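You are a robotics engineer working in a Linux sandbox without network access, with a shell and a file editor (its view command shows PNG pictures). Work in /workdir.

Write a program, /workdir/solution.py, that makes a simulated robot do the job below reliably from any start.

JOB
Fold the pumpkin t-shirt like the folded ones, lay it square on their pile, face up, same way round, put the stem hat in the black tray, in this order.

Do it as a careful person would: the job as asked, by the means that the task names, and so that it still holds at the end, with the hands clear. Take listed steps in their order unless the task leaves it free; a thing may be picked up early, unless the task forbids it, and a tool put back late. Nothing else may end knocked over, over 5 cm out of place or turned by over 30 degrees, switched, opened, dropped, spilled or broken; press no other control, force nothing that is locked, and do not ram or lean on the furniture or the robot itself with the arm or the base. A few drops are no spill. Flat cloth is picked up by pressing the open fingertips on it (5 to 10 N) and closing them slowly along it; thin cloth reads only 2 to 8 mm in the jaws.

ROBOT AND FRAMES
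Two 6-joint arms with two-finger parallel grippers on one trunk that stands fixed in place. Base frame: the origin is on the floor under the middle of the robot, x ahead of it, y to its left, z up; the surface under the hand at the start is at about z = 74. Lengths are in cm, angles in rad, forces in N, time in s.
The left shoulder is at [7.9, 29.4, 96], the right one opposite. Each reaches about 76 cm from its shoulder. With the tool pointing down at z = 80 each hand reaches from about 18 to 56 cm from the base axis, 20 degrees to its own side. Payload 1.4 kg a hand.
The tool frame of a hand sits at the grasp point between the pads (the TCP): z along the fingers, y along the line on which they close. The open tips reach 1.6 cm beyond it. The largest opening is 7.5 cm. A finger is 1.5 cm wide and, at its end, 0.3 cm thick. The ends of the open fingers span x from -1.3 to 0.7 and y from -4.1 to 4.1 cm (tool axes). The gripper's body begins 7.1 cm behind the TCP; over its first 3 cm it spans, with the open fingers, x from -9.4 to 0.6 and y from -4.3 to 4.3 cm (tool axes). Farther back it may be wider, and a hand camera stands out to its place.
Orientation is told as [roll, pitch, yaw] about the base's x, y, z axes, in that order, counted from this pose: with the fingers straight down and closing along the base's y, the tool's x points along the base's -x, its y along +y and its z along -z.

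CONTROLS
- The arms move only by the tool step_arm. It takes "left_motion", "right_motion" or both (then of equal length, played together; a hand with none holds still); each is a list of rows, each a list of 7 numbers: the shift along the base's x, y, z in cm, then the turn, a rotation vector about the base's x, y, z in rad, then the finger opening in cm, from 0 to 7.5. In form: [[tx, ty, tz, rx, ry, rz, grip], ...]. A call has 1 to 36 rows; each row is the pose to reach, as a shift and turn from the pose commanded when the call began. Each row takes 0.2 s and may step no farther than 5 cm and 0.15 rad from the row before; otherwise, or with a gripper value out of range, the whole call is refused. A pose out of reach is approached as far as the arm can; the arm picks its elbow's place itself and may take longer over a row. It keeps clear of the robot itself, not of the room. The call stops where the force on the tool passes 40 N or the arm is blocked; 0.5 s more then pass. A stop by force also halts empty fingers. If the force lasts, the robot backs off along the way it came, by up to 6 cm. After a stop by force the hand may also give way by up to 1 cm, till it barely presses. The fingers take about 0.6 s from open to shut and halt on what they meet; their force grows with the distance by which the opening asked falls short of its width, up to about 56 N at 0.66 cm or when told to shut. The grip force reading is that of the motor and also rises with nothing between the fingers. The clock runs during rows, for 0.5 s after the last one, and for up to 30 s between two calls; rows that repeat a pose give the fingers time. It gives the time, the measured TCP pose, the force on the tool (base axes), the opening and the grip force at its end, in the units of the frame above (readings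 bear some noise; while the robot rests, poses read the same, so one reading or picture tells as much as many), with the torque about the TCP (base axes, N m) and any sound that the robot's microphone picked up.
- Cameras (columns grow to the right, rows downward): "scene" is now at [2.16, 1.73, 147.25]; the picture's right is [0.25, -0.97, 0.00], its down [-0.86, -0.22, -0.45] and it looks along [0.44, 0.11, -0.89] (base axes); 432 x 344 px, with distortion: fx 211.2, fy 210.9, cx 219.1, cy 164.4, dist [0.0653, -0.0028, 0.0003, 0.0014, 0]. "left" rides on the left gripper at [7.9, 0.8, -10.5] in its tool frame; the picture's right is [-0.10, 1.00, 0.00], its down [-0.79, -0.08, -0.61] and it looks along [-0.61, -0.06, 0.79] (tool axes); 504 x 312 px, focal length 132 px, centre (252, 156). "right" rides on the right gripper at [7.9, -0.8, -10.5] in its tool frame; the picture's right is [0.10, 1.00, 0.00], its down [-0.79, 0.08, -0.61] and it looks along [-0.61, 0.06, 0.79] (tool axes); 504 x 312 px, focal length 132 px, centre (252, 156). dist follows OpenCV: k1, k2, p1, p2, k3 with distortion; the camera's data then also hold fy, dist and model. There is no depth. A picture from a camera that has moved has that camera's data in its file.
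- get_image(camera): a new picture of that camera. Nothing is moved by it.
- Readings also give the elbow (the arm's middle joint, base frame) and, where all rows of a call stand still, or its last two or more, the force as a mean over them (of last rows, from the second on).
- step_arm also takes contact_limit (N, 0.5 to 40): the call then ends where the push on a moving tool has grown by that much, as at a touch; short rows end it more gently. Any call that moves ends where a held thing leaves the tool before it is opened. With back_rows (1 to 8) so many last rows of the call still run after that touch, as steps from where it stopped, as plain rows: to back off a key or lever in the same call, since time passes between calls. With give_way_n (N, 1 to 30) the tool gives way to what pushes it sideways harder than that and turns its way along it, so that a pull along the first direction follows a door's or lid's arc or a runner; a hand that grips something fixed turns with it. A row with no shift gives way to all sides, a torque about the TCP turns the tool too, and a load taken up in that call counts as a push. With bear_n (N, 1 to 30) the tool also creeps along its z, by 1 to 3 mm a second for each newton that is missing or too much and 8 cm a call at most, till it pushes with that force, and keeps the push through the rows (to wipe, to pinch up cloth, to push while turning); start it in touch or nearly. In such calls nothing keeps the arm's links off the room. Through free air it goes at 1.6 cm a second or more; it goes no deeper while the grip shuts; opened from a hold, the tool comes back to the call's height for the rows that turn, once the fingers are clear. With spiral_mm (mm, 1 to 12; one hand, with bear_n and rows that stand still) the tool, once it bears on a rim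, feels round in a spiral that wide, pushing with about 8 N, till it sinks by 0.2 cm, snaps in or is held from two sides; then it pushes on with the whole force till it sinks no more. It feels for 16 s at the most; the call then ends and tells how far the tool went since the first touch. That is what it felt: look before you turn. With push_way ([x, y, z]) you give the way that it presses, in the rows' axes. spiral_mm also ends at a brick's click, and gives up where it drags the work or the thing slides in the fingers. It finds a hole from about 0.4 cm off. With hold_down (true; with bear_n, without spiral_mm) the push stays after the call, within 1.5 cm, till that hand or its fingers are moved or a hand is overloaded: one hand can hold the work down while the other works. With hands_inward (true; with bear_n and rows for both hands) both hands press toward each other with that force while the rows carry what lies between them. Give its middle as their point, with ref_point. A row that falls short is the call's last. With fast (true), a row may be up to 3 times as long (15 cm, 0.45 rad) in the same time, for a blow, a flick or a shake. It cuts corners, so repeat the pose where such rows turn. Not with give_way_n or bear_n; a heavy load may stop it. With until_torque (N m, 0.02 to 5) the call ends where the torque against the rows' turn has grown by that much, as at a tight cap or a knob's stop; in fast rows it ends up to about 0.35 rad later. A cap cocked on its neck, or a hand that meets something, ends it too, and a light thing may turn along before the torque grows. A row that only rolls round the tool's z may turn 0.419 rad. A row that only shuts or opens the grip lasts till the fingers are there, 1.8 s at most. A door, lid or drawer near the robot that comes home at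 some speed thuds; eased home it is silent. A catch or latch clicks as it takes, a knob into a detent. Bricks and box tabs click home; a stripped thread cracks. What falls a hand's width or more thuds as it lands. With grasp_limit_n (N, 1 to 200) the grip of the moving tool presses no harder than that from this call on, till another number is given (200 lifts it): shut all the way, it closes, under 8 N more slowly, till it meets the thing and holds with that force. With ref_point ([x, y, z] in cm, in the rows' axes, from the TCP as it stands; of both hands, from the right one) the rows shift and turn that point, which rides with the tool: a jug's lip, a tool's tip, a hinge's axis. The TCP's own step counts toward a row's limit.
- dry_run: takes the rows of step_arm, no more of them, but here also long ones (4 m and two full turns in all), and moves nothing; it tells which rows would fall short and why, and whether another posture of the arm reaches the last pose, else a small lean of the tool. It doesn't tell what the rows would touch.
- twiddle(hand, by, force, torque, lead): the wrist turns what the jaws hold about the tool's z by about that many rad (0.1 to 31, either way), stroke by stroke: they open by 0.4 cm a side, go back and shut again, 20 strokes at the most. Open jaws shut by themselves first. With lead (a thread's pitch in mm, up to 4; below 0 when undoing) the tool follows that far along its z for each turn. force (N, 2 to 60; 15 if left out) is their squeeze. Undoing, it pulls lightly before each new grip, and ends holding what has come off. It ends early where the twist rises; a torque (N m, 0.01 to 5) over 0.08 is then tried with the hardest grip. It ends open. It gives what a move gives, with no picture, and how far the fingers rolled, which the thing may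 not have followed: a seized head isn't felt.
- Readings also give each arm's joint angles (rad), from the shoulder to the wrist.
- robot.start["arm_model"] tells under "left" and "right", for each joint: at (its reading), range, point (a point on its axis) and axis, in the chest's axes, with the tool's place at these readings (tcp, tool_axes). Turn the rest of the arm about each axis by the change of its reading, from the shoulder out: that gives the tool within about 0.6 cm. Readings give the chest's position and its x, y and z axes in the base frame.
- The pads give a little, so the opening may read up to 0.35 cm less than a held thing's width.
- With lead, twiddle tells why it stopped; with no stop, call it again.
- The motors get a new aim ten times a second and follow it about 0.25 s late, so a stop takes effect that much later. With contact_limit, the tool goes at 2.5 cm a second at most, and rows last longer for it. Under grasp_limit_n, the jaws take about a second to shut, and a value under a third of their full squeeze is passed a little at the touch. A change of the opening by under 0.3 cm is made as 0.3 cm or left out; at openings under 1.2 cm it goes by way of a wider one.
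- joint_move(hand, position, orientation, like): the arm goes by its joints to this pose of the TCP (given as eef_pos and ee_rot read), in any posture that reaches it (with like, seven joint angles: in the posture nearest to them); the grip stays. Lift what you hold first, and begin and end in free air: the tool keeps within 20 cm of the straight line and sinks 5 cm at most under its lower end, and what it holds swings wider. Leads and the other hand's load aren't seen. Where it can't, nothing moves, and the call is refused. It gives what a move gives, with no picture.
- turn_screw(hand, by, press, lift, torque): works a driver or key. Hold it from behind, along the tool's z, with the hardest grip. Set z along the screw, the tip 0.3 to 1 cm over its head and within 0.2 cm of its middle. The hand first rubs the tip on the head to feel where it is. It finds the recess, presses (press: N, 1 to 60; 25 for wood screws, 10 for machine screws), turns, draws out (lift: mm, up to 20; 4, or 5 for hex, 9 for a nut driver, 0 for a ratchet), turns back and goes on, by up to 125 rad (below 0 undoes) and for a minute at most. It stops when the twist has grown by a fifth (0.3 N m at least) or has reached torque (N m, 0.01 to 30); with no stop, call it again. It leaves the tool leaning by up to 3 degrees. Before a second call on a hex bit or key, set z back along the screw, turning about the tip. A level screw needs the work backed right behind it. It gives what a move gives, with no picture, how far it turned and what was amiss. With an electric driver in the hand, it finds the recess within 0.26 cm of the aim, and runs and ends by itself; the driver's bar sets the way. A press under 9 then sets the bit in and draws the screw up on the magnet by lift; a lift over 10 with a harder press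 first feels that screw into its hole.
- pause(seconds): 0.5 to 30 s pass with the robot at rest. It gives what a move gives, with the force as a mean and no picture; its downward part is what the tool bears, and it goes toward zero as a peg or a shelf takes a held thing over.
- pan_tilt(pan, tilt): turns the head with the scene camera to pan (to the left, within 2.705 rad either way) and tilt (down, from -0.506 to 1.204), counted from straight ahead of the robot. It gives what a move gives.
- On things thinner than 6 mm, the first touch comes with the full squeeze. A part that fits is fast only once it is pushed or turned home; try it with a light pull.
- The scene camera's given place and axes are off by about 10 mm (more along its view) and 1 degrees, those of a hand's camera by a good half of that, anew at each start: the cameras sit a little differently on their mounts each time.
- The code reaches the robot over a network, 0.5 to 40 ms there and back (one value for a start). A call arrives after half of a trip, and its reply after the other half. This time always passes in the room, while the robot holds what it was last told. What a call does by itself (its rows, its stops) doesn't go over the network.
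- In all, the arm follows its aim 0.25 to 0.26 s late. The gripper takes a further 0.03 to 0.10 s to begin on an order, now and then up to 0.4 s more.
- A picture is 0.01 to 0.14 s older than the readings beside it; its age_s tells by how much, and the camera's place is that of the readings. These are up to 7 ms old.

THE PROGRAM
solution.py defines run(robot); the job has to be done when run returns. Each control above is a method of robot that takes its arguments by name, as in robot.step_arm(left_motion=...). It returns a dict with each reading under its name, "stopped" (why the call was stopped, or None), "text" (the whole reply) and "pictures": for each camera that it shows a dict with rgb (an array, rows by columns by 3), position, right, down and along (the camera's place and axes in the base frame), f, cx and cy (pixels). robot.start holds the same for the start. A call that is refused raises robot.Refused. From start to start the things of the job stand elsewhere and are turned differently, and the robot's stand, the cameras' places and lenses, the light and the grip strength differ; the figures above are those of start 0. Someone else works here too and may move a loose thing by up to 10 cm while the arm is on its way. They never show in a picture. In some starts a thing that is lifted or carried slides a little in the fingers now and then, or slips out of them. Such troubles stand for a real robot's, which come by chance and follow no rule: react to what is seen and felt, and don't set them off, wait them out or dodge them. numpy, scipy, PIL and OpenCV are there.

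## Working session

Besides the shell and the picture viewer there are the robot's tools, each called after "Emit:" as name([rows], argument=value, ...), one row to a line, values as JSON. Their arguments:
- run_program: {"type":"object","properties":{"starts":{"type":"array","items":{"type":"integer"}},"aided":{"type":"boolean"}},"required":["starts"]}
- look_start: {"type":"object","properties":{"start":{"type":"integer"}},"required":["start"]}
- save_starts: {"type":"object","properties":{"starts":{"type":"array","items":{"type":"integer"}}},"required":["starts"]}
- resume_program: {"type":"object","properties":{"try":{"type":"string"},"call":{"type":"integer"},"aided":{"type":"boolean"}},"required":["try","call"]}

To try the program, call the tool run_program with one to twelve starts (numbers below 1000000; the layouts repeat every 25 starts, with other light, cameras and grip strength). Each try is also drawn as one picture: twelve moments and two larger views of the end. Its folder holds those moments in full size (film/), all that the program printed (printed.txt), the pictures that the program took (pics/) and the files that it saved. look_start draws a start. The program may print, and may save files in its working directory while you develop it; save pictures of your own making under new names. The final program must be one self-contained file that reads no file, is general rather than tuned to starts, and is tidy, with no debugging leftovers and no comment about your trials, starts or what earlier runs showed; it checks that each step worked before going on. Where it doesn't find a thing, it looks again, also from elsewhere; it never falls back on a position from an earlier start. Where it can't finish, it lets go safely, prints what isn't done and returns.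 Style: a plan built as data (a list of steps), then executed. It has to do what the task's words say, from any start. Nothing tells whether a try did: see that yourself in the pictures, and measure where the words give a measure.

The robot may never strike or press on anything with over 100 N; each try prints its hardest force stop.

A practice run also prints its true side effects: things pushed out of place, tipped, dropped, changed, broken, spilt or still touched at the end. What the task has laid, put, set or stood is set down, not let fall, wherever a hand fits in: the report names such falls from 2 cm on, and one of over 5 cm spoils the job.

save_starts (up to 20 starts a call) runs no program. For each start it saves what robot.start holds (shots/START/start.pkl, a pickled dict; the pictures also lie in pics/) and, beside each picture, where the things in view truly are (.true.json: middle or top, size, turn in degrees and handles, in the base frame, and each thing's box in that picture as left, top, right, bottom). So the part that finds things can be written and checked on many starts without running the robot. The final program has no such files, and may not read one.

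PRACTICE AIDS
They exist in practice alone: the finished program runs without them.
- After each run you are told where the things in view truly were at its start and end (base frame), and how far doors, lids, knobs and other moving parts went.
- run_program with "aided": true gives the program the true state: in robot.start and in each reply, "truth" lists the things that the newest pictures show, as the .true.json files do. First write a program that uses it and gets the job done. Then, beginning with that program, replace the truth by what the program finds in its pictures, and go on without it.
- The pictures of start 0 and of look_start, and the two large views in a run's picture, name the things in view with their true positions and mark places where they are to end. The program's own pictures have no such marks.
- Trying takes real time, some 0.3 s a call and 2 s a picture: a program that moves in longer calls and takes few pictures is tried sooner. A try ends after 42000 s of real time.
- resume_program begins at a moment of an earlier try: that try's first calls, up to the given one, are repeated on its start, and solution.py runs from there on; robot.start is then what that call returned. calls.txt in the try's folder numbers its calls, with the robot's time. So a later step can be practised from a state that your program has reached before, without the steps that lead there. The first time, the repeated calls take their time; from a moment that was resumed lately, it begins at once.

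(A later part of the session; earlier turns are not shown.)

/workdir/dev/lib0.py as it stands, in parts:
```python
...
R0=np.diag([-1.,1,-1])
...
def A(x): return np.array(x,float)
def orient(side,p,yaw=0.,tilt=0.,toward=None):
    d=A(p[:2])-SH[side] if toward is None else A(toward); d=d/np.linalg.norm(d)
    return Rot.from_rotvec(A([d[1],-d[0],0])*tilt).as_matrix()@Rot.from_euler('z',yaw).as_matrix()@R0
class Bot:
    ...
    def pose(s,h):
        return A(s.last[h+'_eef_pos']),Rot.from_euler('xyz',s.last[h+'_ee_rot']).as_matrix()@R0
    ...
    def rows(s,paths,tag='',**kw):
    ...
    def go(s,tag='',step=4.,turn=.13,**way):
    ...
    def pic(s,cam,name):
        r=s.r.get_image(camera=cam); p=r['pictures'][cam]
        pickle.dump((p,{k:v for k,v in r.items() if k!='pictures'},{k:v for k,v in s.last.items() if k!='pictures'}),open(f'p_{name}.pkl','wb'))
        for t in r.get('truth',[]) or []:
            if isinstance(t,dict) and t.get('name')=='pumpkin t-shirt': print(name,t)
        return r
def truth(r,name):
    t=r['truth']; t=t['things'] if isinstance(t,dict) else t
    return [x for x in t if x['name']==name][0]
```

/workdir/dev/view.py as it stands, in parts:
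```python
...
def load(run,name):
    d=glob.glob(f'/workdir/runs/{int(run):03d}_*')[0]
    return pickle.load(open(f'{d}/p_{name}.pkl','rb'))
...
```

```bash
cd /workdir/dev && cat >> lib0.py <<'EOF'
TIP=A([-.3,0,1.6])
def rot(v): return Rot.from_rotvec(A(v)).as_matrix()
def ori(yaw=0,lean=(0,0)):
    "yaw in degrees; lean: the way the body leans (x,y), its length in degrees"
    return rot(np.radians([-lean[1],lean[0],0]))@rot([0,0,np.radians(yaw)])@R0
def W(tip,R,g): return (A(tip)-R@TIP,R,g)
def tipof(b,h): p,R=b.pose(h); return p+R@TIP
PARK={'left':[([25,52,100],orient('left',[25,52],.8,.3),7.5)],'right':[([25,-52,100],orient('right',[25,-52],-.8,.3),7.5)]}
def settle(b,goal,n=1):
    for _ in range(n):
        b.go('settle',**{h:[(b.cmd[h][0]+np.r_[(A(t)-tipof(b,h))[:2]*.8,(A(t)-tipof(b,h))[2]*.8],None,None)] for h,t in goal.items()})
def pinch(b,spec,force=6,n=8):
    "spec: hand -> shift while closing"
    b.rows({h:[(*b.cmd[h],b.grip[h])]*5 for h in spec},'press',bear_n=force,push_way=[0,0,-1])
    paths={}
    for h,sh in spec.items():
        p,R=b.cmd[h]; g=b.grip[h]
        paths[h]=[(p+A(sh)*min(1,k/n),R,g*(1-min(1,k/n))) for k in range(0,n+3)]
    b.rows(paths,'pinch',bear_n=force,push_way=[0,0,-1])
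def shirt_frame(sh):
    c=A(sh['own_corners']); o=(c[0]+c[1])/2; v=c[1]-c[0]; v[2]=0; v/=np.linalg.norm(v); u=A([v[1],-v[0],0]); o[2]=74
    return lambda a,b,z=0: o+a*u+b*v+[0,0,z]
EOF
cat > e2.py <<'EOF'
def run(robot):
    b=Bot(robot)
    sh=truth(robot.start,'pumpkin t-shirt'); S=shirt_frame(sh)
    var={40.0:'A',43.6:'B',40.7:'C',44.3:'D'}[sh['centre'][0]]; print('variant',var)
    edge={'left':(5.,-15.1),'right':(30.,-22.6)}
    if var in 'AD':
        inside,op=(2.,4.) if var=='A' else (1.,3.)
        yaw={'left':0,'right':0}; off=inside-op/2; shift=[0,op/2,0]; l0=l1=0
    else:
        inside,op=1.4,3.5; yaw={'left':-90,'right':90}; off=inside; shift=[0,0,0]
        l0,l1=(0,0) if var=='B' else (-20,35)
    ex={'left':0,'right':-15}
    R=lambda h,l: ori(yaw[h],(ex[h],l+(-15 if h=='right' and var!='C' and var!='A' and var!='D' else 0)))
    at=lambda h,z: S(edge[h][0],edge[h][1]+off,z)
    b.go('over',**{h:[W(at(h,14)+[4,0,0],R(h,l0),op),W(at(h,1.5),R(h,l0),op)] for h in edge})
    settle(b,{h:at(h,1.2) for h in edge})
    pinch(b,{h:shift for h in edge})
    b.pic('right','r0')
    way={}
    for h,(u,v) in edge.items():
        d=-9-(v+inside); way[h]=[]
        for t in np.linspace(0,np.pi,13)[1:]:
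            way[h].append(W(S(u,-9-d*np.cos(t),.6+.6*d*np.sin(t)+1.2*t/np.pi),R(h,l0+(l1-l0)*t/np.pi),0))
    b.go('fold1',**{h:w[:6] for h,w in way.items()},step=2)
    b.pic('right','r1'); b.pic('left','l1')
    b.go('fold2',**{h:w[6:] for h,w in way.items()},step=2)
    b.pic('right','r2')
    b.go('open',**{h:[(None,None,3)]*3+[(b.cmd[h][0]+[0,1,2],None,3),(b.cmd[h][0]+[2,2,9],None,3)] for h in edge},step=2)
    b.pic('right','r3'); b.pic('left','l3')
    b.go('park',**PARK)
    b.pic('scene','g')
    print(b.last['text'])
EOF
cat lib0.py e2.py > ../solution.py
```

```text
(no output)
```

Emit:
run_program(starts=[4,3,11,8], aided=true)

```text
start 4: the program ran to its end; ended at 14 s after 15 calls; force stops 0; side effects: none; picture: runs/004_start4/film.png
truly, at the start (base frame, cm): pumpkin t-shirt middle [40.0, 9.7, 74.2], its own corners (two of the hem, then the upper outer ends) [[19.6, -5.5, 74.2], [19.4, 24.6, 74.2], [49.9, 32.8, 74.3], [50.2, -13.2, 74.3]], the middle of its top edge [58.0, 9.8, 74.2], 100% lying open; stem hat middle [55.1, -15.7, 76.3], turned -140.0 degrees; tray top [47.7, -31.5, 74.4], turned -90.0 degrees; folded pumpkin t-shirt middle [28.1, -23.9, 77.0], turned -92.0 degrees; folded pumpkin t-shirt middle [28.7, -24.6, 75.0], turned -94.0 degrees; black tray middle [47.7, -31.5, 74.9], turned -90.0 degrees; blue plug middle [40.2, 39.6, 74.7], turned 90.0 degrees; red plug middle [48.2, 39.3, 74.7], turned 90.0 degrees; yellow plug middle [44.2, 46.6, 74.7], turned 90.0 degrees
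truly, at the end (base frame, cm): pumpkin t-shirt middle [39.4, 10.6, 74.4], its own corners (two of the hem, then the upper outer ends) [[19.5, -1.8, 74.8], [18.7, 22.9, 74.2], [49.1, 31.9, 74.2], [47.3, 11.0, 75.5]], the middle of its top edge [57.6, 9.0, 74.2], 85% lying open; stem hat middle [55.1, -15.7, 76.3], turned -140.0 degrees; tray top [47.7, -31.5, 74.4], turned -90.0 degrees; folded pumpkin t-shirt middle [28.1, -23.9, 77.0], turned -92.0 degrees; folded pumpkin t-shirt middle [28.7, -24.6, 75.0], turned -94.0 degrees; black tray middle [47.7, -31.5, 74.9], turned -90.0 degrees; blue plug middle [40.2, 39.6, 74.7], turned 90.0 degrees; red plug middle [48.2, 39.3, 74.7], turned 90.0 degrees
corners': [[19.5, -2.0, 74.9], [18.7, 22.9, 74.2], [49.1, 31.9, 74.2], [49.6, 5.2, 82.9]], 'lies_open': 0.85, 'neck': [57.6, 9.0, 74.2]}
[13.0] open 
     left [23.92, 3.3, 78.69] [0.045, 0.007, -0.002] F [0.8, -1.6, -0.7] o 3.0 0.1 cmd [26.23  6.68 86.4 ]
     right [48.36, 3.69, 82.77] [0.019, -0.256, -0.002] F [0.0, -0.3, -0.1] o 2.97 0.0 cmd [50.78 14.35 86.27]
r3 {'name': 'pumpkin t-shirt', 'centre': [39.4, 10.6, 74.4], 'corners': [[49.1, 31.9, 74.2], [18.7, 22.9, 74.2], [19.7, -3.3, 74.5], [56.9, 0.2, 74.4]], 'top_z': 76.3, 'own_corners': [[19.5, -1.8, 74.8], [18.7, 22.9, 74.2], [49.1, 31.9, 74.2], [47.3, 11.0, 75.5]], 'lies_open': 0.85, 'neck': [57.6, 9.0, 74.2]}
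l3 {'name': 'pumpkin t-shirt', 'centre': [39.4, 10.6, 74.4], 'corners': [[49.1, 31.9, 74.2], [18.7, 22.9, 74.2], [19.7, -3.3, 74.5], [56.9, 0.2, 74.4]], 'top_z': 76.3, 'own_corners': [[19.5, -1.8, 74.8], [18.7, 22.9, 74.2], [49.1, 31.9, 74.2], [47.3, 11.0, 75.5]], 'lies_open': 0.85, 'neck': [57.6, 9.0, 74.2]}
[13.9] park 
     left [23.65, 5.69, 79.38] [0.053, 0.0, 0.035] F [0.0, -0.4, -0.7] o 3.3 0.1 cmd [ 25.  52. 100.]
     right [46.88, 1.59, 82.47] [0.0, -0.236, -0.026] F [-3.1, -1.9, -0.5] o 3.27 0.0 cmd [ 25. -52. 100.]
g {'name': 'pumpkin t-shirt', 'centre': [39.4, 10.6, 74.4], 'corners': [[49.1, 31.9, 74.2], [18.7, 22.9, 74.2], [19.7, -3.3, 74.5], [56.9, 0.2, 74.4]], 'top_z': 76.3, 'own_corners': [[19.5, -1.8, 74.8], [18.7, 22.9, 74.2], [49.1, 31.9, 74.2], [47.3, 11.0, 75.5]], 'lies_open': 0.85, 'neck': [57.6, 9.0, 74.2]}
time_s: 13.9
left_eef_pos: [23.65, 5.69, 79.38]
left_ee_rot: [0.053, 0.0, 0.035]
left_force: [0.0, -0.4, -0.7]
left_wrist_torque: [-0.03, 0.01, 0.02]
left_opening: 3.3
left_finger_force: 0.1
left_joint angles: [0.848, 0.482, 0.0, 2.018, 0.684, 1.604, 0.883]
left_elbow: [15.41, 19.31, 119.39]
right_eef_pos: [46.88, 1.59, 82.47]
right_ee_rot: [0.0, -0.236, -0.026]
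right_force: [-3.1, -1.9, -0.5]
right_wrist_torque: [0.02, -0.01, -0.01]
right_opening: 3.27
right_finger_force: 0.0
right_joint angles: [0.653, 1.089, 0.0, 0.773, 1.094, 1.717, 0.667]
right_elbow: [26.2, -14.61, 108.2]
right hand out of reach, approached as far as the arm can: row 1 (row 1: the arm would meet the other arm; short by 1.6 cm and 0.017 rad)
left joints allow a turn about the tool's z of: [1.92, 0.0]
right joints allow a turn about the tool's z of: [1.396, 0.0]
chest position: [0.01, -0.01, 95.99]
chest axes: [[1.0, 0.0, 0.0], [0.0, 1.0, 0.0], [0.0, 0.0, 1.0]]
head pan, tilt: [-0.023, 1.105]

start 3: the program ran to its end; ended at 34 s after 15 calls; force stops 0; side effects: none; picture: runs/004_start3/film.png
truly, at the start (base frame, cm): pumpkin t-shirt middle [43.6, 9.3, 74.2], its own corners (two of the hem, then the upper outer ends) [[23.3, -6.0, 74.2], [22.9, 24.1, 74.3], [53.4, 32.4, 74.3], [54.0, -13.6, 74.3]], the middle of its top edge [61.6, 9.5, 74.2], 100% lying open; stem hat middle [60.7, -19.6, 76.3], turned -112.0 degrees; tray top [52.7, -31.5, 74.4], turned -90.0 degrees; folded pumpkin t-shirt middle [33.3, -25.8, 77.0], turned -90.0 degrees; folded pumpkin t-shirt middle [33.9, -26.4, 75.0], turned -92.0 degrees; black tray middle [52.7, -31.5, 74.9], turned -90.0 degrees; blue plug middle [45.2, 39.6, 74.7], turned 90.0 degrees; red plug middle [53.2, 39.3, 74.7], turned 90.0 degrees
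truly, at the end (base frame, cm): pumpkin t-shirt middle [41.6, 9.9, 74.4], its own corners (two of the hem, then the upper outer ends) [[22.1, 1.4, 74.6], [22.6, 24.7, 74.2], [53.7, 30.8, 74.2], [46.6, -12.7, 74.5]], the middle of its top edge [59.5, 7.2, 74.2], 91% lying open; stem hat middle [67.3, -22.2, 76.3], turned -110.0 degrees; tray top [52.7, -31.5, 74.4], turned -90.0 degrees; folded pumpkin t-shirt middle [33.3, -25.8, 77.0], turned -90.0 degrees; folded pumpkin t-shirt middle [33.9, -26.4, 75.0], turned -92.0 degrees; black tray middle [52.7, -31.5, 74.9], turned -90.0 degrees; blue plug middle [45.2, 39.6, 74.7], turned 90.0 degrees; yellow plug middle [49.2, 46.6, 74.7], turned 90.0 degrees; red plug middle [53.2, 39.3, 74.7], turned 90.0 degrees
], [46.6, -12.7, 74.6]], 'lies_open': 0.91, 'neck': [59.4, 7.2, 74.2]}
[30.5] open 
     left [27.2, 3.86, 76.72] [-0.039, 0.04, -1.567] F [0.4, -1.7, 0.2] o 3.03 0.0 cmd [30.16  7.12 86.4 ]
     right [52.27, 4.84, 84.56] [-0.26, -0.283, 1.604] F [-3.7, -3.0, 0.9] o 2.99 0.1 cmd [54.66 13.95 86.21]
r3 {'name': 'pumpkin t-shirt', 'centre': [41.6, 10.0, 74.4], 'corners': [[52.8, 31.7, 74.3], [22.6, 24.7, 74.2], [45.5, -13.3, 74.5], [60.0, 1.9, 74.2]], 'top_z': 76.3, 'own_corners': [[22.9, 1.6, 74.9], [22.6, 24.7, 74.2], [53.7, 30.8, 74.2], [46.6, -12.7, 74.6]], 'lies_open': 0.9, 'neck': [59.4, 7.2, 74.2]}
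l3 {'name': 'pumpkin t-shirt', 'centre': [41.6, 10.0, 74.4], 'corners': [[52.8, 31.7, 74.3], [22.6, 24.7, 74.2], [45.5, -13.3, 74.5], [60.0, 1.9, 74.2]], 'top_z': 76.3, 'own_corners': [[22.9, 1.6, 74.9], [22.6, 24.7, 74.2], [53.7, 30.8, 74.2], [46.6, -12.7, 74.6]], 'lies_open': 0.9, 'neck': [59.4, 7.2, 74.2]}
[33.7] park 
     left [24.76, 28.6, 85.35] [0.084, -0.16, -0.237] F [1.0, -0.1, -0.8] o 5.63 0.0 cmd [ 25.  52. 100.]
     right [34.76, -33.63, 90.35] [-0.091, -0.352, 0.218] F [1.4, -0.4, -0.2] o 5.7 0.0 cmd [ 25. -52. 100.]
g {'name': 'pumpkin t-shirt', 'centre': [41.6, 9.9, 74.4], 'corners': [[52.8, 31.7, 74.3], [22.6, 24.7, 74.2], [22.1, 1.4, 74.6], [60.0, 1.9, 74.2]], 'top_z': 76.4, 'own_corners': [[22.1, 1.4, 74.6], [22.6, 24.7, 74.2], [53.7, 30.8, 74.2], [46.6, -12.7, 74.5]], 'lies_open': 0.91, 'neck': [59.5, 7.2, 74.2]}
time_s: 33.7
left_eef_pos: [24.76, 28.6, 85.35]
left_ee_rot: [0.084, -0.16, -0.237]
left_force: [1.0, -0.1, -0.8]
left_wrist_torque: [-0.02, -0.01, -0.01]
left_opening: 5.63
left_finger_force: 0.0
left_joint angles: [0.155, -0.19, 0.0, 2.508, 0.658, 1.641, -0.082]
left_elbow: [3.0, 30.49, 121.89]
left hand out of reach, approached as far as the arm can: row 11 (row 11: the arm would meet the robot's body; short by 0.3 cm and 0.017 rad)
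right_eef_pos: [34.76, -33.63, 90.35]
right_ee_rot: [-0.091, -0.352, 0.218]
right_force: [1.4, -0.4, -0.2]
right_wrist_torque: [-0.02, -0.02, 0.01]
right_opening: 5.7
right_finger_force: 0.0
right_joint angles: [-0.093, -0.058, 0.0, 2.194, 0.644, 1.552, -0.291]
right_elbow: [6.51, -30.0, 122.4]
left joints allow a turn about the tool's z of: [2.094, 0.0]
right joints allow a turn about the tool's z of: [2.443, -1.745]
the right forearm leant on something, up to 7 N
chest position: [-0.01, -0.0, 96.0]
chest axes: [[1.0, 0.0, 0.0], [0.0, 1.0, 0.0], [0.0, 0.0, 1.0]]
head pan, tilt: [0.023, 1.073]

start 11: the program ran to its end; ended at 18 s after 15 calls; force stops 0; side effects: none; picture: runs/004_start11/film.png
truly, at the start (base frame, cm): pumpkin t-shirt middle [40.7, 10.6, 74.2], its own corners (two of the hem, then the upper outer ends) [[20.2, -4.5, 74.2], [20.1, 25.6, 74.2], [50.7, 33.7, 74.3], [50.9, -12.4, 74.3]], the middle of its top edge [58.7, 10.7, 74.2], 100% lying open; stem hat middle [63.7, -19.2, 76.3], turned 158.0 degrees; tray top [52.7, -31.5, 74.4], turned -90.0 degrees; folded pumpkin t-shirt middle [32.9, -23.2, 77.0], turned -85.0 degrees; folded pumpkin t-shirt middle [33.6, -23.7, 75.0], turned -88.0 degrees; black tray middle [52.7, -31.5, 74.9], turned -90.0 degrees
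truly, at the end (base frame, cm): pumpkin t-shirt middle [40.7, 10.6, 74.2], its own corners (two of the hem, then the upper outer ends) [[20.2, -4.5, 74.2], [20.1, 25.6, 74.2], [50.7, 33.7, 74.3], [50.9, -12.3, 74.2]], the middle of its top edge [58.7, 10.7, 74.2], 100% lying open; stem hat middle [63.7, -19.2, 76.3], turned 158.0 degrees; tray top [52.7, -31.5, 74.4], turned -90.0 degrees; blue plug middle [45.2, 39.6, 74.7], turned 90.0 degrees; black plug middle [41.2, 60.3, 74.7], turned 90.0 degrees; yellow plug middle [49.2, 46.6, 74.7], turned 90.0 degrees; red plug middle [53.2, 39.3, 74.7], turned 90.0 degrees; red tie bar middle [60.7, -73.8, 75.2], turned 0.0 degrees; blue eye lever middle [61.5, -78.5, 75.3], turned 0.0 degrees
.2], 'corners': [[50.7, 33.7, 74.3], [20.1, 25.6, 74.2], [20.2, -4.5, 74.2], [50.9, -12.3, 74.2]], 'top_z': 74.8, 'own_corners': [[20.2, -4.5, 74.2], [20.1, 25.6, 74.2], [50.7, 33.7, 74.3], [50.9, -12.3, 74.2]], 'lies_open': 1.0, 'neck': [58.7, 10.7, 74.2]}
[13.9] open 
     left [24.75, 3.59, 80.28] [-0.001, -0.1, -1.567] F [0.0, -0.2, -0.8] o 3.0 0.1 cmd [27.16  9.43 85.94]
     right [49.83, -0.38, 85.28] [-0.274, 0.07, 1.551] F [2.1, 1.1, 0.3] o 3.0 0.1 cmd [51.73 16.51 86.23]
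r3 {'name': 'pumpkin t-shirt', 'centre': [40.7, 10.6, 74.2], 'corners': [[50.7, 33.7, 74.3], [20.1, 25.6, 74.2], [20.2, -4.5, 74.2], [50.9, -12.3, 74.2]], 'top_z': 74.8, 'own_corners': [[20.2, -4.5, 74.2], [20.1, 25.6, 74.2], [50.7, 33.7, 74.3], [50.9, -12.3, 74.2]], 'lies_open': 1.0, 'neck': [58.7, 10.7, 74.2]}
l3 {'name': 'pumpkin t-shirt', 'centre': [40.7, 10.6, 74.2], 'corners': [[50.7, 33.7, 74.3], [20.1, 25.6, 74.2], [20.2, -4.5, 74.2], [50.9, -12.3, 74.2]], 'top_z': 74.8, 'own_corners': [[20.2, -4.5, 74.2], [20.1, 25.6, 74.2], [50.7, 33.7, 74.3], [50.9, -12.3, 74.2]], 'lies_open': 1.0, 'neck': [58.7, 10.7, 74.2]}
[18.2] park 
     left [22.95, 45.7, 95.09] [0.01, 0.185, 0.796] F [-0.9, -0.5, -0.4] o 7.5 0.2 cmd [ 25.  52. 100.]
     right [22.58, -68.75, 98.1] [0.028, -0.824, -0.876] F [0.5, 1.7, -0.6] o 7.5 0.0 cmd [ 25. -52. 100.]
g {'name': 'pumpkin t-shirt', 'centre': [40.7, 10.6, 74.2], 'corners': [[50.7, 33.7, 74.3], [20.1, 25.6, 74.2], [20.2, -4.5, 74.2], [50.9, -12.3, 74.2]], 'top_z': 74.8, 'own_corners': [[20.2, -4.5, 74.2], [20.1, 25.6, 74.2], [50.7, 33.7, 74.3], [50.9, -12.3, 74.2]], 'lies_open': 1.0, 'neck': [58.7, 10.7, 74.2]}
time_s: 18.2
left_eef_pos: [22.95, 45.7, 95.09]
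left_ee_rot: [0.01, 0.185, 0.796]
left_force: [-0.9, -0.5, -0.4]
left_wrist_torque: [-0.02, 0.02, -0.04]
left_opening: 7.5
left_finger_force: 0.2
left_joint angles: [-0.752, 0.188, 0.0, 1.784, 1.354, 1.573, 0.042]
left_elbow: [11.11, 34.7, 121.89]
right_eef_pos: [22.58, -68.75, 98.1]
right_ee_rot: [0.028, -0.824, -0.876]
right_force: [0.5, 1.7, -0.6]
right_wrist_torque: [-0.01, 0.03, 0.04]
right_opening: 7.5
right_finger_force: 0.0
right_joint angles: [-1.258, 0.059, 0.0, 1.929, 0.375, 1.269, -0.267]
right_elbow: [7.09, -33.42, 122.4]
left joints allow a turn about the tool's z of: [2.094, -2.094]
right joints allow a turn about the tool's z of: [2.443, -1.745]
chest position: [0.01, 0.01, 96.01]
chest axes: [[1.0, 0.0, 0.0], [0.0, 1.0, 0.0], [0.0, 0.0, 1.0]]
head pan, tilt: [0.019, 1.079]

start 8: the program ran to its end; ended at 16 s after 15 calls; force stops 0; side effects: none; picture: runs/004_start8/film.png
truly, at the start (base frame, cm): pumpkin t-shirt middle [44.3, 14.6, 74.2], its own corners (two of the hem, then the upper outer ends) [[24.4, -1.3, 74.2], [23.2, 28.8, 74.3], [53.5, 38.0, 74.3], [55.3, -8.0, 74.3]], the middle of its top edge [62.3, 15.3, 74.2], 100% lying open; stem hat middle [60.3, -15.6, 76.3], turned 111.0 degrees; tray top [52.7, -26.5, 74.4], turned -90.0 degrees; folded pumpkin t-shirt middle [33.4, -19.4, 77.0], turned -85.0 degrees; folded pumpkin t-shirt middle [34.1, -19.8, 75.0], turned -87.0 degrees; black tray middle [52.7, -26.5, 74.9], turned -90.0 degrees; blue plug middle [45.2, 44.6, 74.7], turned 90.0 degrees
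truly, at the end (base frame, cm): pumpkin t-shirt middle [44.0, 14.7, 74.2], its own corners (two of the hem, then the upper outer ends) [[23.8, -0.5, 74.2], [23.2, 28.9, 74.2], [53.6, 37.9, 74.2], [54.5, -8.1, 74.2]], the middle of its top edge [62.0, 15.1, 74.2], 100% lying open; stem hat middle [60.3, -15.6, 76.3], turned 111.0 degrees; tray top [52.7, -26.5, 74.4], turned -90.0 degrees; blue plug middle [45.2, 44.6, 74.7], turned 90.0 degrees; yellow plug middle [49.2, 51.6, 74.7], turned 90.0 degrees; red plug middle [53.2, 44.3, 74.7], turned 90.0 degrees; blue eye lever middle [61.5, -78.5, 75.3], turned 0.0 degrees; blue eye lever middle [61.5, -73.5, 75.3], turned 0.0 degrees; red tie bar middle [60.7, -68.8, 75.2], turned 0.0 degrees
.2], 'corners': [[53.6, 37.9, 74.2], [23.2, 28.9, 74.2], [23.8, -0.5, 74.2], [54.5, -8.1, 74.2]], 'top_z': 74.8, 'own_corners': [[23.8, -0.5, 74.2], [23.2, 28.9, 74.2], [53.6, 37.9, 74.2], [54.5, -8.1, 74.2]], 'lies_open': 1.0, 'neck': [62.0, 15.1, 74.2]}
[11.6] open 
     left [28.78, 2.71, 78.49] [0.012, 0.01, -0.002] F [0.9, -2.1, -0.5] o 3.0 0.1 cmd [30.65 12.05 86.4 ]
     right [53.51, -3.14, 81.21] [0.005, -0.265, -0.002] F [0.5, -0.8, -0.7] o 3.0 0.0 cmd [54.93 20.54 86.27]
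r3 {'name': 'pumpkin t-shirt', 'centre': [44.0, 14.7, 74.2], 'corners': [[53.6, 37.9, 74.2], [23.2, 28.9, 74.2], [23.8, -0.5, 74.2], [54.5, -8.1, 74.2]], 'top_z': 74.8, 'own_corners': [[23.8, -0.5, 74.2], [23.2, 28.9, 74.2], [53.6, 37.9, 74.2], [54.5, -8.1, 74.2]], 'lies_open': 1.0, 'neck': [62.0, 15.1, 74.2]}
l3 {'name': 'pumpkin t-shirt', 'centre': [44.0, 14.7, 74.2], 'corners': [[53.6, 37.9, 74.2], [23.2, 28.9, 74.2], [23.8, -0.5, 74.2], [54.5, -8.1, 74.2]], 'top_z': 74.8, 'own_corners': [[23.8, -0.5, 74.2], [23.2, 28.9, 74.2], [53.6, 37.9, 74.2], [54.5, -8.1, 74.2]], 'lies_open': 1.0, 'neck': [62.0, 15.1, 74.2]}
[16.2] park 
     left [23.25, 42.82, 92.35] [0.037, -0.29, 0.792] F [-1.3, -1.0, -1.3] o 7.3 0.0 cmd [ 25.  52. 100.]
     right [23.3, -75.56, 94.99] [-0.031, -0.306, -0.797] F [-1.2, 3.4, -1.7] o 7.3 0.0 cmd [ 25. -52. 100.]
g {'name': 'pumpkin t-shirt', 'centre': [44.0, 14.7, 74.2], 'corners': [[53.6, 37.9, 74.2], [23.2, 28.9, 74.2], [23.8, -0.5, 74.2], [54.5, -8.1, 74.2]], 'top_z': 74.8, 'own_corners': [[23.8, -0.5, 74.2], [23.2, 28.9, 74.2], [53.6, 37.9, 74.2], [54.5, -8.1, 74.2]], 'lies_open': 1.0, 'neck': [62.0, 15.1, 74.2]}
time_s: 16.2
left_eef_pos: [23.25, 42.82, 92.35]
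left_ee_rot: [0.037, -0.29, 0.792]
left_force: [-1.3, -1.0, -1.3]
left_wrist_torque: [-0.02, 0.02, -0.05]
left_opening: 7.3
left_finger_force: 0.0
left_joint angles: [-0.606, -0.3, 0.0, 2.293, 0.869, 1.66, 0.178]
left_elbow: [1.22, 26.69, 121.18]
right_eef_pos: [23.3, -75.56, 94.99]
right_ee_rot: [-0.031, -0.306, -0.797]
right_force: [-1.2, 3.4, -1.7]
right_wrist_torque: [-0.02, 0.02, -0.02]
right_opening: 7.3
right_finger_force: 0.0
right_joint angles: [-1.204, 0.798, 0.0, 0.822, 1.229, 1.48, -0.389]
right_elbow: [13.5, -49.5, 114.41]
left joints allow a turn about the tool's z of: [2.443, -1.92]
right joints allow a turn about the tool's z of: [2.443, -1.571]
chest position: [-0.01, 0.0, 95.99]
chest axes: [[1.0, 0.0, 0.0], [0.0, 1.0, 0.0], [0.0, 0.0, 1.0]]
head pan, tilt: [0.112, 1.089]
```

```bash
ls /workdir/runs
```

```text
002_start1
003_start4
004_start11
004_start3
004_start4
004_start8
```

```bash
cd /workdir; for s in 4 3 11 8; do echo == $s; grep -A2 -E "^\[" runs/004_start$s/printed.txt | grep -v "^--" | cut -c1-125 | head -21; done
```

```text
== 4
[2.5] over 
     left [24.45, -5.69, 77.76] [-0.017, 0.001, -0.005] F [0.1, 0.4, 1.2] o 3.99 0.1 cmd [24.3  -5.52 77.1 ]
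     right [49.03, -12.81, 77.72] [0.011, -0.274, -0.002] F [-0.4, 0.5, 0.0] o 3.99 0.0 cmd [ 48.95 -12.85  76.97]
[3.3] settle 
     left [24.3, -5.49, 76.81] [-0.014, 0.005, -0.005] F [-0.5, 0.9, -0.2] o 3.99 0.0 cmd [24.18 -5.35 76.33]
     right [48.9, -12.89, 76.75] [0.009, -0.267, -0.002] F [0.0, -0.8, 1.5] o 3.99 0.1 cmd [ 48.86 -12.9   76.12]
[4.8] press 
     left [24.32, -5.52, 76.01] [-0.016, 0.004, -0.005] F [-0.4, 0.9, 3.9] o 3.99 0.3 cmd [24.32 -5.52 76.01]
     right [48.9, -12.87, 75.28] [0.009, -0.269, -0.002] F [0.4, -0.8, 0.5] o 3.99 0.0 cmd [ 48.9  -12.87  75.28]
[7.5] pinch 
     left [24.4, -4.73, 75.83] [-0.048, 0.0, 0.001] F [0.3, -1.2, 7.4] o 0.0 41.0 cmd [24.4  -4.73 75.83]
     right [49.85, -11.06, 75.23] [0.015, -0.304, -0.003] F [-1.6, -2.1, 6.2] o 0.48 6.9 cmd [ 49.85 -11.06  75.23]
[10.5] fold1 
     left [23.78, 1.93, 77.54] [0.052, 0.019, 0.004] F [0.1, -1.0, -1.2] o 0.0 40.6 cmd [24.26  0.58 79.26]
     right [47.8, 0.84, 82.18] [-0.007, -0.227, 0.002] F [-2.8, -1.3, -0.5] o 0.48 5.9 cmd [48.86  0.75 83.63]
[11.4] fold2 
     left [23.79, 2.93, 77.64] [0.051, 0.019, 0.003] F [0.5, -0.9, -0.9] o 0.0 40.6 cmd [24.23  4.68 77.4 ]
     right [47.31, 2.85, 81.49] [-0.021, -0.206, 0.007] F [-0.8, -0.6, -0.7] o 0.48 6.1 cmd [48.78 12.35 77.27]
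[13.0] open 
     left [23.92, 3.3, 78.69] [0.045, 0.007, -0.002] F [0.8, -1.6, -0.7] o 3.0 0.1 cmd [26.23  6.68 86.4 ]
     right [48.36, 3.69, 82.77] [0.019, -0.256, -0.002] F [0.0, -0.3, -0.1] o 2.97 0.0 cmd [50.78 14.35 86.27]
== 3
[4.0] over 
     left [28.51, -4.46, 77.66] [0.002, -0.011, -1.573] F [0.4, 0.8, 0.5] o 3.5 0.1 cmd [28.28 -4.28 77.1 ]
     right [53.33, -12.67, 76.82] [-0.272, -0.255, 1.604] F [0.9, 0.5, 3.9] o 3.5 0.2 cmd [ 52.98 -12.45  76.91]
[4.7] settle 
     left [28.35, -4.33, 76.98] [0.002, -0.011, -1.573] F [0.2, 0.1, 0.5] o 3.5 0.1 cmd [28.1  -4.13 76.41]
     right [53.27, -12.58, 76.87] [-0.279, -0.255, 1.604] F [2.3, -0.1, 2.1] o 3.49 0.1 cmd [ 52.69 -12.27  76.75]
[6.2] press 
     left [28.35, -4.36, 76.05] [0.004, -0.011, -1.573] F [-0.3, 0.9, 3.3] o 3.5 0.1 cmd [28.35 -4.36 76.05]
     right [53.35, -12.58, 76.8] [-0.283, -0.255, 1.606] F [1.7, 0.2, 3.4] o 3.5 0.1 cmd [ 53.35 -12.58  76.8 ]
[20.1] pinch 
     left [28.73, -4.43, 75.96] [0.028, -0.009, -1.571] F [0.4, 0.5, 7.8] o 0.32 58.1 cmd [28.73 -4.43 75.96]
     right [53.93, -12.13, 76.25] [-0.318, -0.267, 1.616] F [-1.6, -0.5, 6.5] o 0.0 45.0 cmd [ 53.93 -12.13  76.25]
[23.0] fold1 
     left [27.59, 0.77, 77.35] [-0.024, 0.021, -1.571] F [1.1, -1.7, -0.4] o 0.32 58.2 cmd [28.22  0.42 79.62]
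     right [51.74, -0.58, 82.16] [-0.222, -0.262, 1.601] F [-2.4, -2.5, 0.6] o 0.0 44.7 cmd [52.82 -0.25 83.93]
[24.3] fold2 
     left [27.4, 3.51, 76.86] [-0.033, 0.033, -1.569] F [0.3, -1.6, -1.3] o 0.32 57.8 cmd [28.16  5.12 77.4 ]
     right [51.58, 3.94, 81.73] [-0.217, -0.26, 1.596] F [-2.1, -1.3, -0.3] o 0.0 44.0 cmd [52.66 11.95 77.21]
[30.5] open 
     left [27.2, 3.86, 76.72] [-0.039, 0.04, -1.567] F [0.4, -1.7, 0.2] o 3.03 0.0 cmd [30.16  7.12 86.4 ]
     right [52.27, 4.84, 84.56] [-0.26, -0.283, 1.604] F [-3.7, -3.0, 0.9] o 2.99 0.1 cmd [54.66 13.95 86.21]
== 11
[1.6] over 
     left [28.12, 0.89, 96.48] [0.028, 0.054, -0.473] F [-2.7, 2.2, -1.6] o 6.01 0.1 cmd [25.2  -3.4  77.11]
     right [41.41, -17.12, 93.19] [-0.028, -0.18, 0.588] F [-3.7, -0.7, -0.4] o 6.01 0.0 cmd [ 49.83 -11.37  76.85]
[3.1] settle 
     left [25.46, -1.52, 81.26] [0.043, 0.078, -0.482] F [-0.4, 0.5, 1.0] o 3.5 0.0 cmd [22.69 -6.57 61.37]
     right [48.24, -11.9, 80.26] [-0.019, -0.187, 0.599] F [-3.3, -1.1, -0.7] o 3.5 0.0 cmd [56.47 -6.35 63.67]
[4.6] press 
     left [25.4, -1.56, 79.68] [0.043, 0.08, -0.482] F [-0.2, 0.3, 0.4] o 3.5 0.2 cmd [25.4  -1.56 79.68]
     right [48.63, -11.66, 79.04] [-0.021, -0.197, 0.599] F [2.1, 0.2, 0.3] o 3.5 0.1 cmd [ 48.63 -11.66  79.04]
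[7.3] pinch 
     left [25.3, -1.54, 76.43] [0.047, 0.084, -0.476] F [-0.2, 1.2, 1.5] o 0.0 39.9 cmd [25.3  -1.54 76.43]
     right [48.67, -11.58, 76.06] [-0.024, -0.201, 0.601] F [-1.3, -0.4, 1.2] o 0.0 40.7 cmd [ 48.67 -11.58  76.06]
[11.4] fold1 
     left [24.91, 1.63, 78.67] [0.003, -0.063, -1.571] F [0.2, -2.5, -0.6] o 0.0 39.9 cmd [25.18  2.07 79.57]
     right [49.66, -1.47, 83.27] [-0.266, 0.066, 1.559] F [-3.3, -3.1, -0.2] o 0.0 40.4 cmd [49.76  1.56 84.09]
[12.2] fold2 
     left [25.0, 2.2, 78.66] [0.003, -0.103, -1.571] F [0.4, -1.8, -0.1] o 0.0 39.9 cmd [25.16  7.43 76.94]
     right [49.58, -1.05, 83.25] [-0.269, 0.075, 1.562] F [-3.1, -3.9, -0.3] o 0.0 40.8 cmd [49.73 14.51 77.23]
[13.9] open 
     left [24.75, 3.59, 80.28] [-0.001, -0.1, -1.567] F [0.0, -0.2, -0.8] o 3.0 0.1 cmd [27.16  9.43 85.94]
     right [49.83, -0.38, 85.28] [-0.274, 0.07, 1.551] F [2.1, 1.1, 0.3] o 3.0 0.1 cmd [51.73 16.51 86.23]
== 8
[2.0] over 
     left [32.68, 0.56, 91.1] [0.005, 0.003, 0.0] F [-1.9, 1.7, -0.6] o 3.61 0.1 cmd [29.12 -1.64 77.1 ]
     right [51.39, -9.67, 91.69] [0.002, -0.19, -0.002] F [-0.5, -0.1, -0.1] o 3.53 0.1 cmd [53.99 -8.14 76.97]
[3.3] settle 
     left [30.29, -1.64, 80.13] [-0.009, -0.005, 0.0] F [0.6, 0.1, 2.0] o 3.0 0.0 cmd [26.27 -3.4  65.66]
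     right [53.79, -8.39, 80.04] [0.007, -0.203, -0.002] F [1.6, 0.3, 0.4] o 2.96 0.1 cmd [56.16 -6.91 64.99]
[4.8] press 
     left [30.25, -1.64, 78.66] [-0.009, -0.005, 0.0] F [0.8, 0.4, 0.4] o 3.0 0.0 cmd [30.25 -1.64 78.66]
     right [54.17, -8.26, 79.28] [0.014, -0.22, -0.003] F [-0.8, -0.5, 0.8] o 2.96 0.0 cmd [54.17 -8.26 79.28]
[7.5] pinch 
     left [30.08, -0.42, 75.89] [-0.011, -0.011, 0.0] F [-0.3, -0.2, 4.2] o 0.0 38.7 cmd [30.08 -0.42 75.89]
     right [54.21, -7.12, 76.15] [0.008, -0.215, 0.0] F [-2.9, -0.5, 0.8] o 0.0 38.7 cmd [54.21 -7.12 76.15]
[9.3] fold1 
     left [28.82, 1.55, 77.51] [0.012, 0.011, -0.002] F [1.6, -1.4, -1.8] o 0.0 38.2 cmd [28.85  4.96 79.86]
     right [54.08, -3.28, 81.94] [0.021, -0.283, -0.002] F [-1.3, -0.8, 1.7] o 0.0 38.1 cmd [53.43  5.95 84.23]
[10.1] fold2 
     left [28.65, 2.42, 77.55] [0.019, 0.017, -0.002] F [0.5, -0.9, -1.0] o 0.0 38.3 cmd [28.65 10.05 77.4 ]
     right [53.54, -3.3, 81.12] [0.009, -0.262, 0.0] F [-1.7, -0.3, 0.1] o 0.0 38.6 cmd [52.93 18.54 77.27]
[11.6] open 
     left [28.78, 2.71, 78.49] [0.012, 0.01, -0.002] F [0.9, -2.1, -0.5] o 3.0 0.1 cmd [30.65 12.05 86.4 ]
     right [53.51, -3.14, 81.21] [0.005, -0.265, -0.002] F [0.5, -0.8, -0.7] o 3.0 0.0 cmd [54.93 20.54 86.27]
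```

View /workdir/runs/004_start4/film.png

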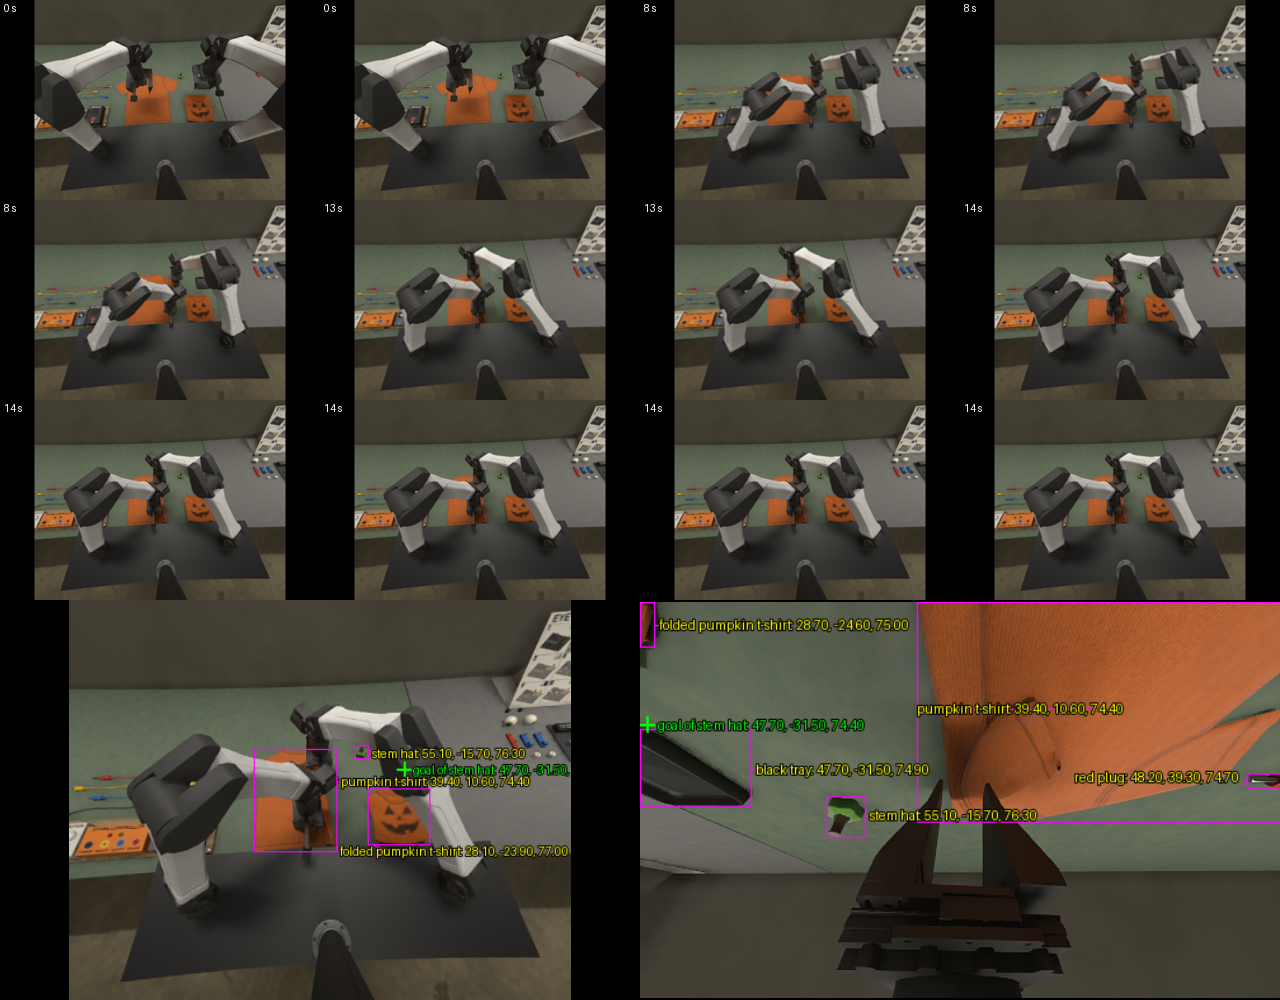

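```bash
cd /workdir/dev; sed -i "s#d=glob.glob(f'/workdir/runs/{int(run):03d}_\*')\[0\]#r,_,s=str(run).partition('_'); d=glob.glob(f'/workdir/runs/{int(r):03d}_'+('start'+s if s else '*'))[0]#" view.py
python3 view.py 4_4 3 r0:z r1:z r2:z r3 l1:z l3; cp ../v/o.png ../v/o1.png; python3 view.py 4_3 3 l1:z l3 g:t; python3 -c "
import cv2,numpy as np
cv2.imwrite('/workdir/v/o.png',np.vstack([cv2.imread('/workdir/v/o1.png')[:,:1518],cv2.imread('/workdir/v/o.png')[:,:1518]]))"
```

```text
(no output)
```

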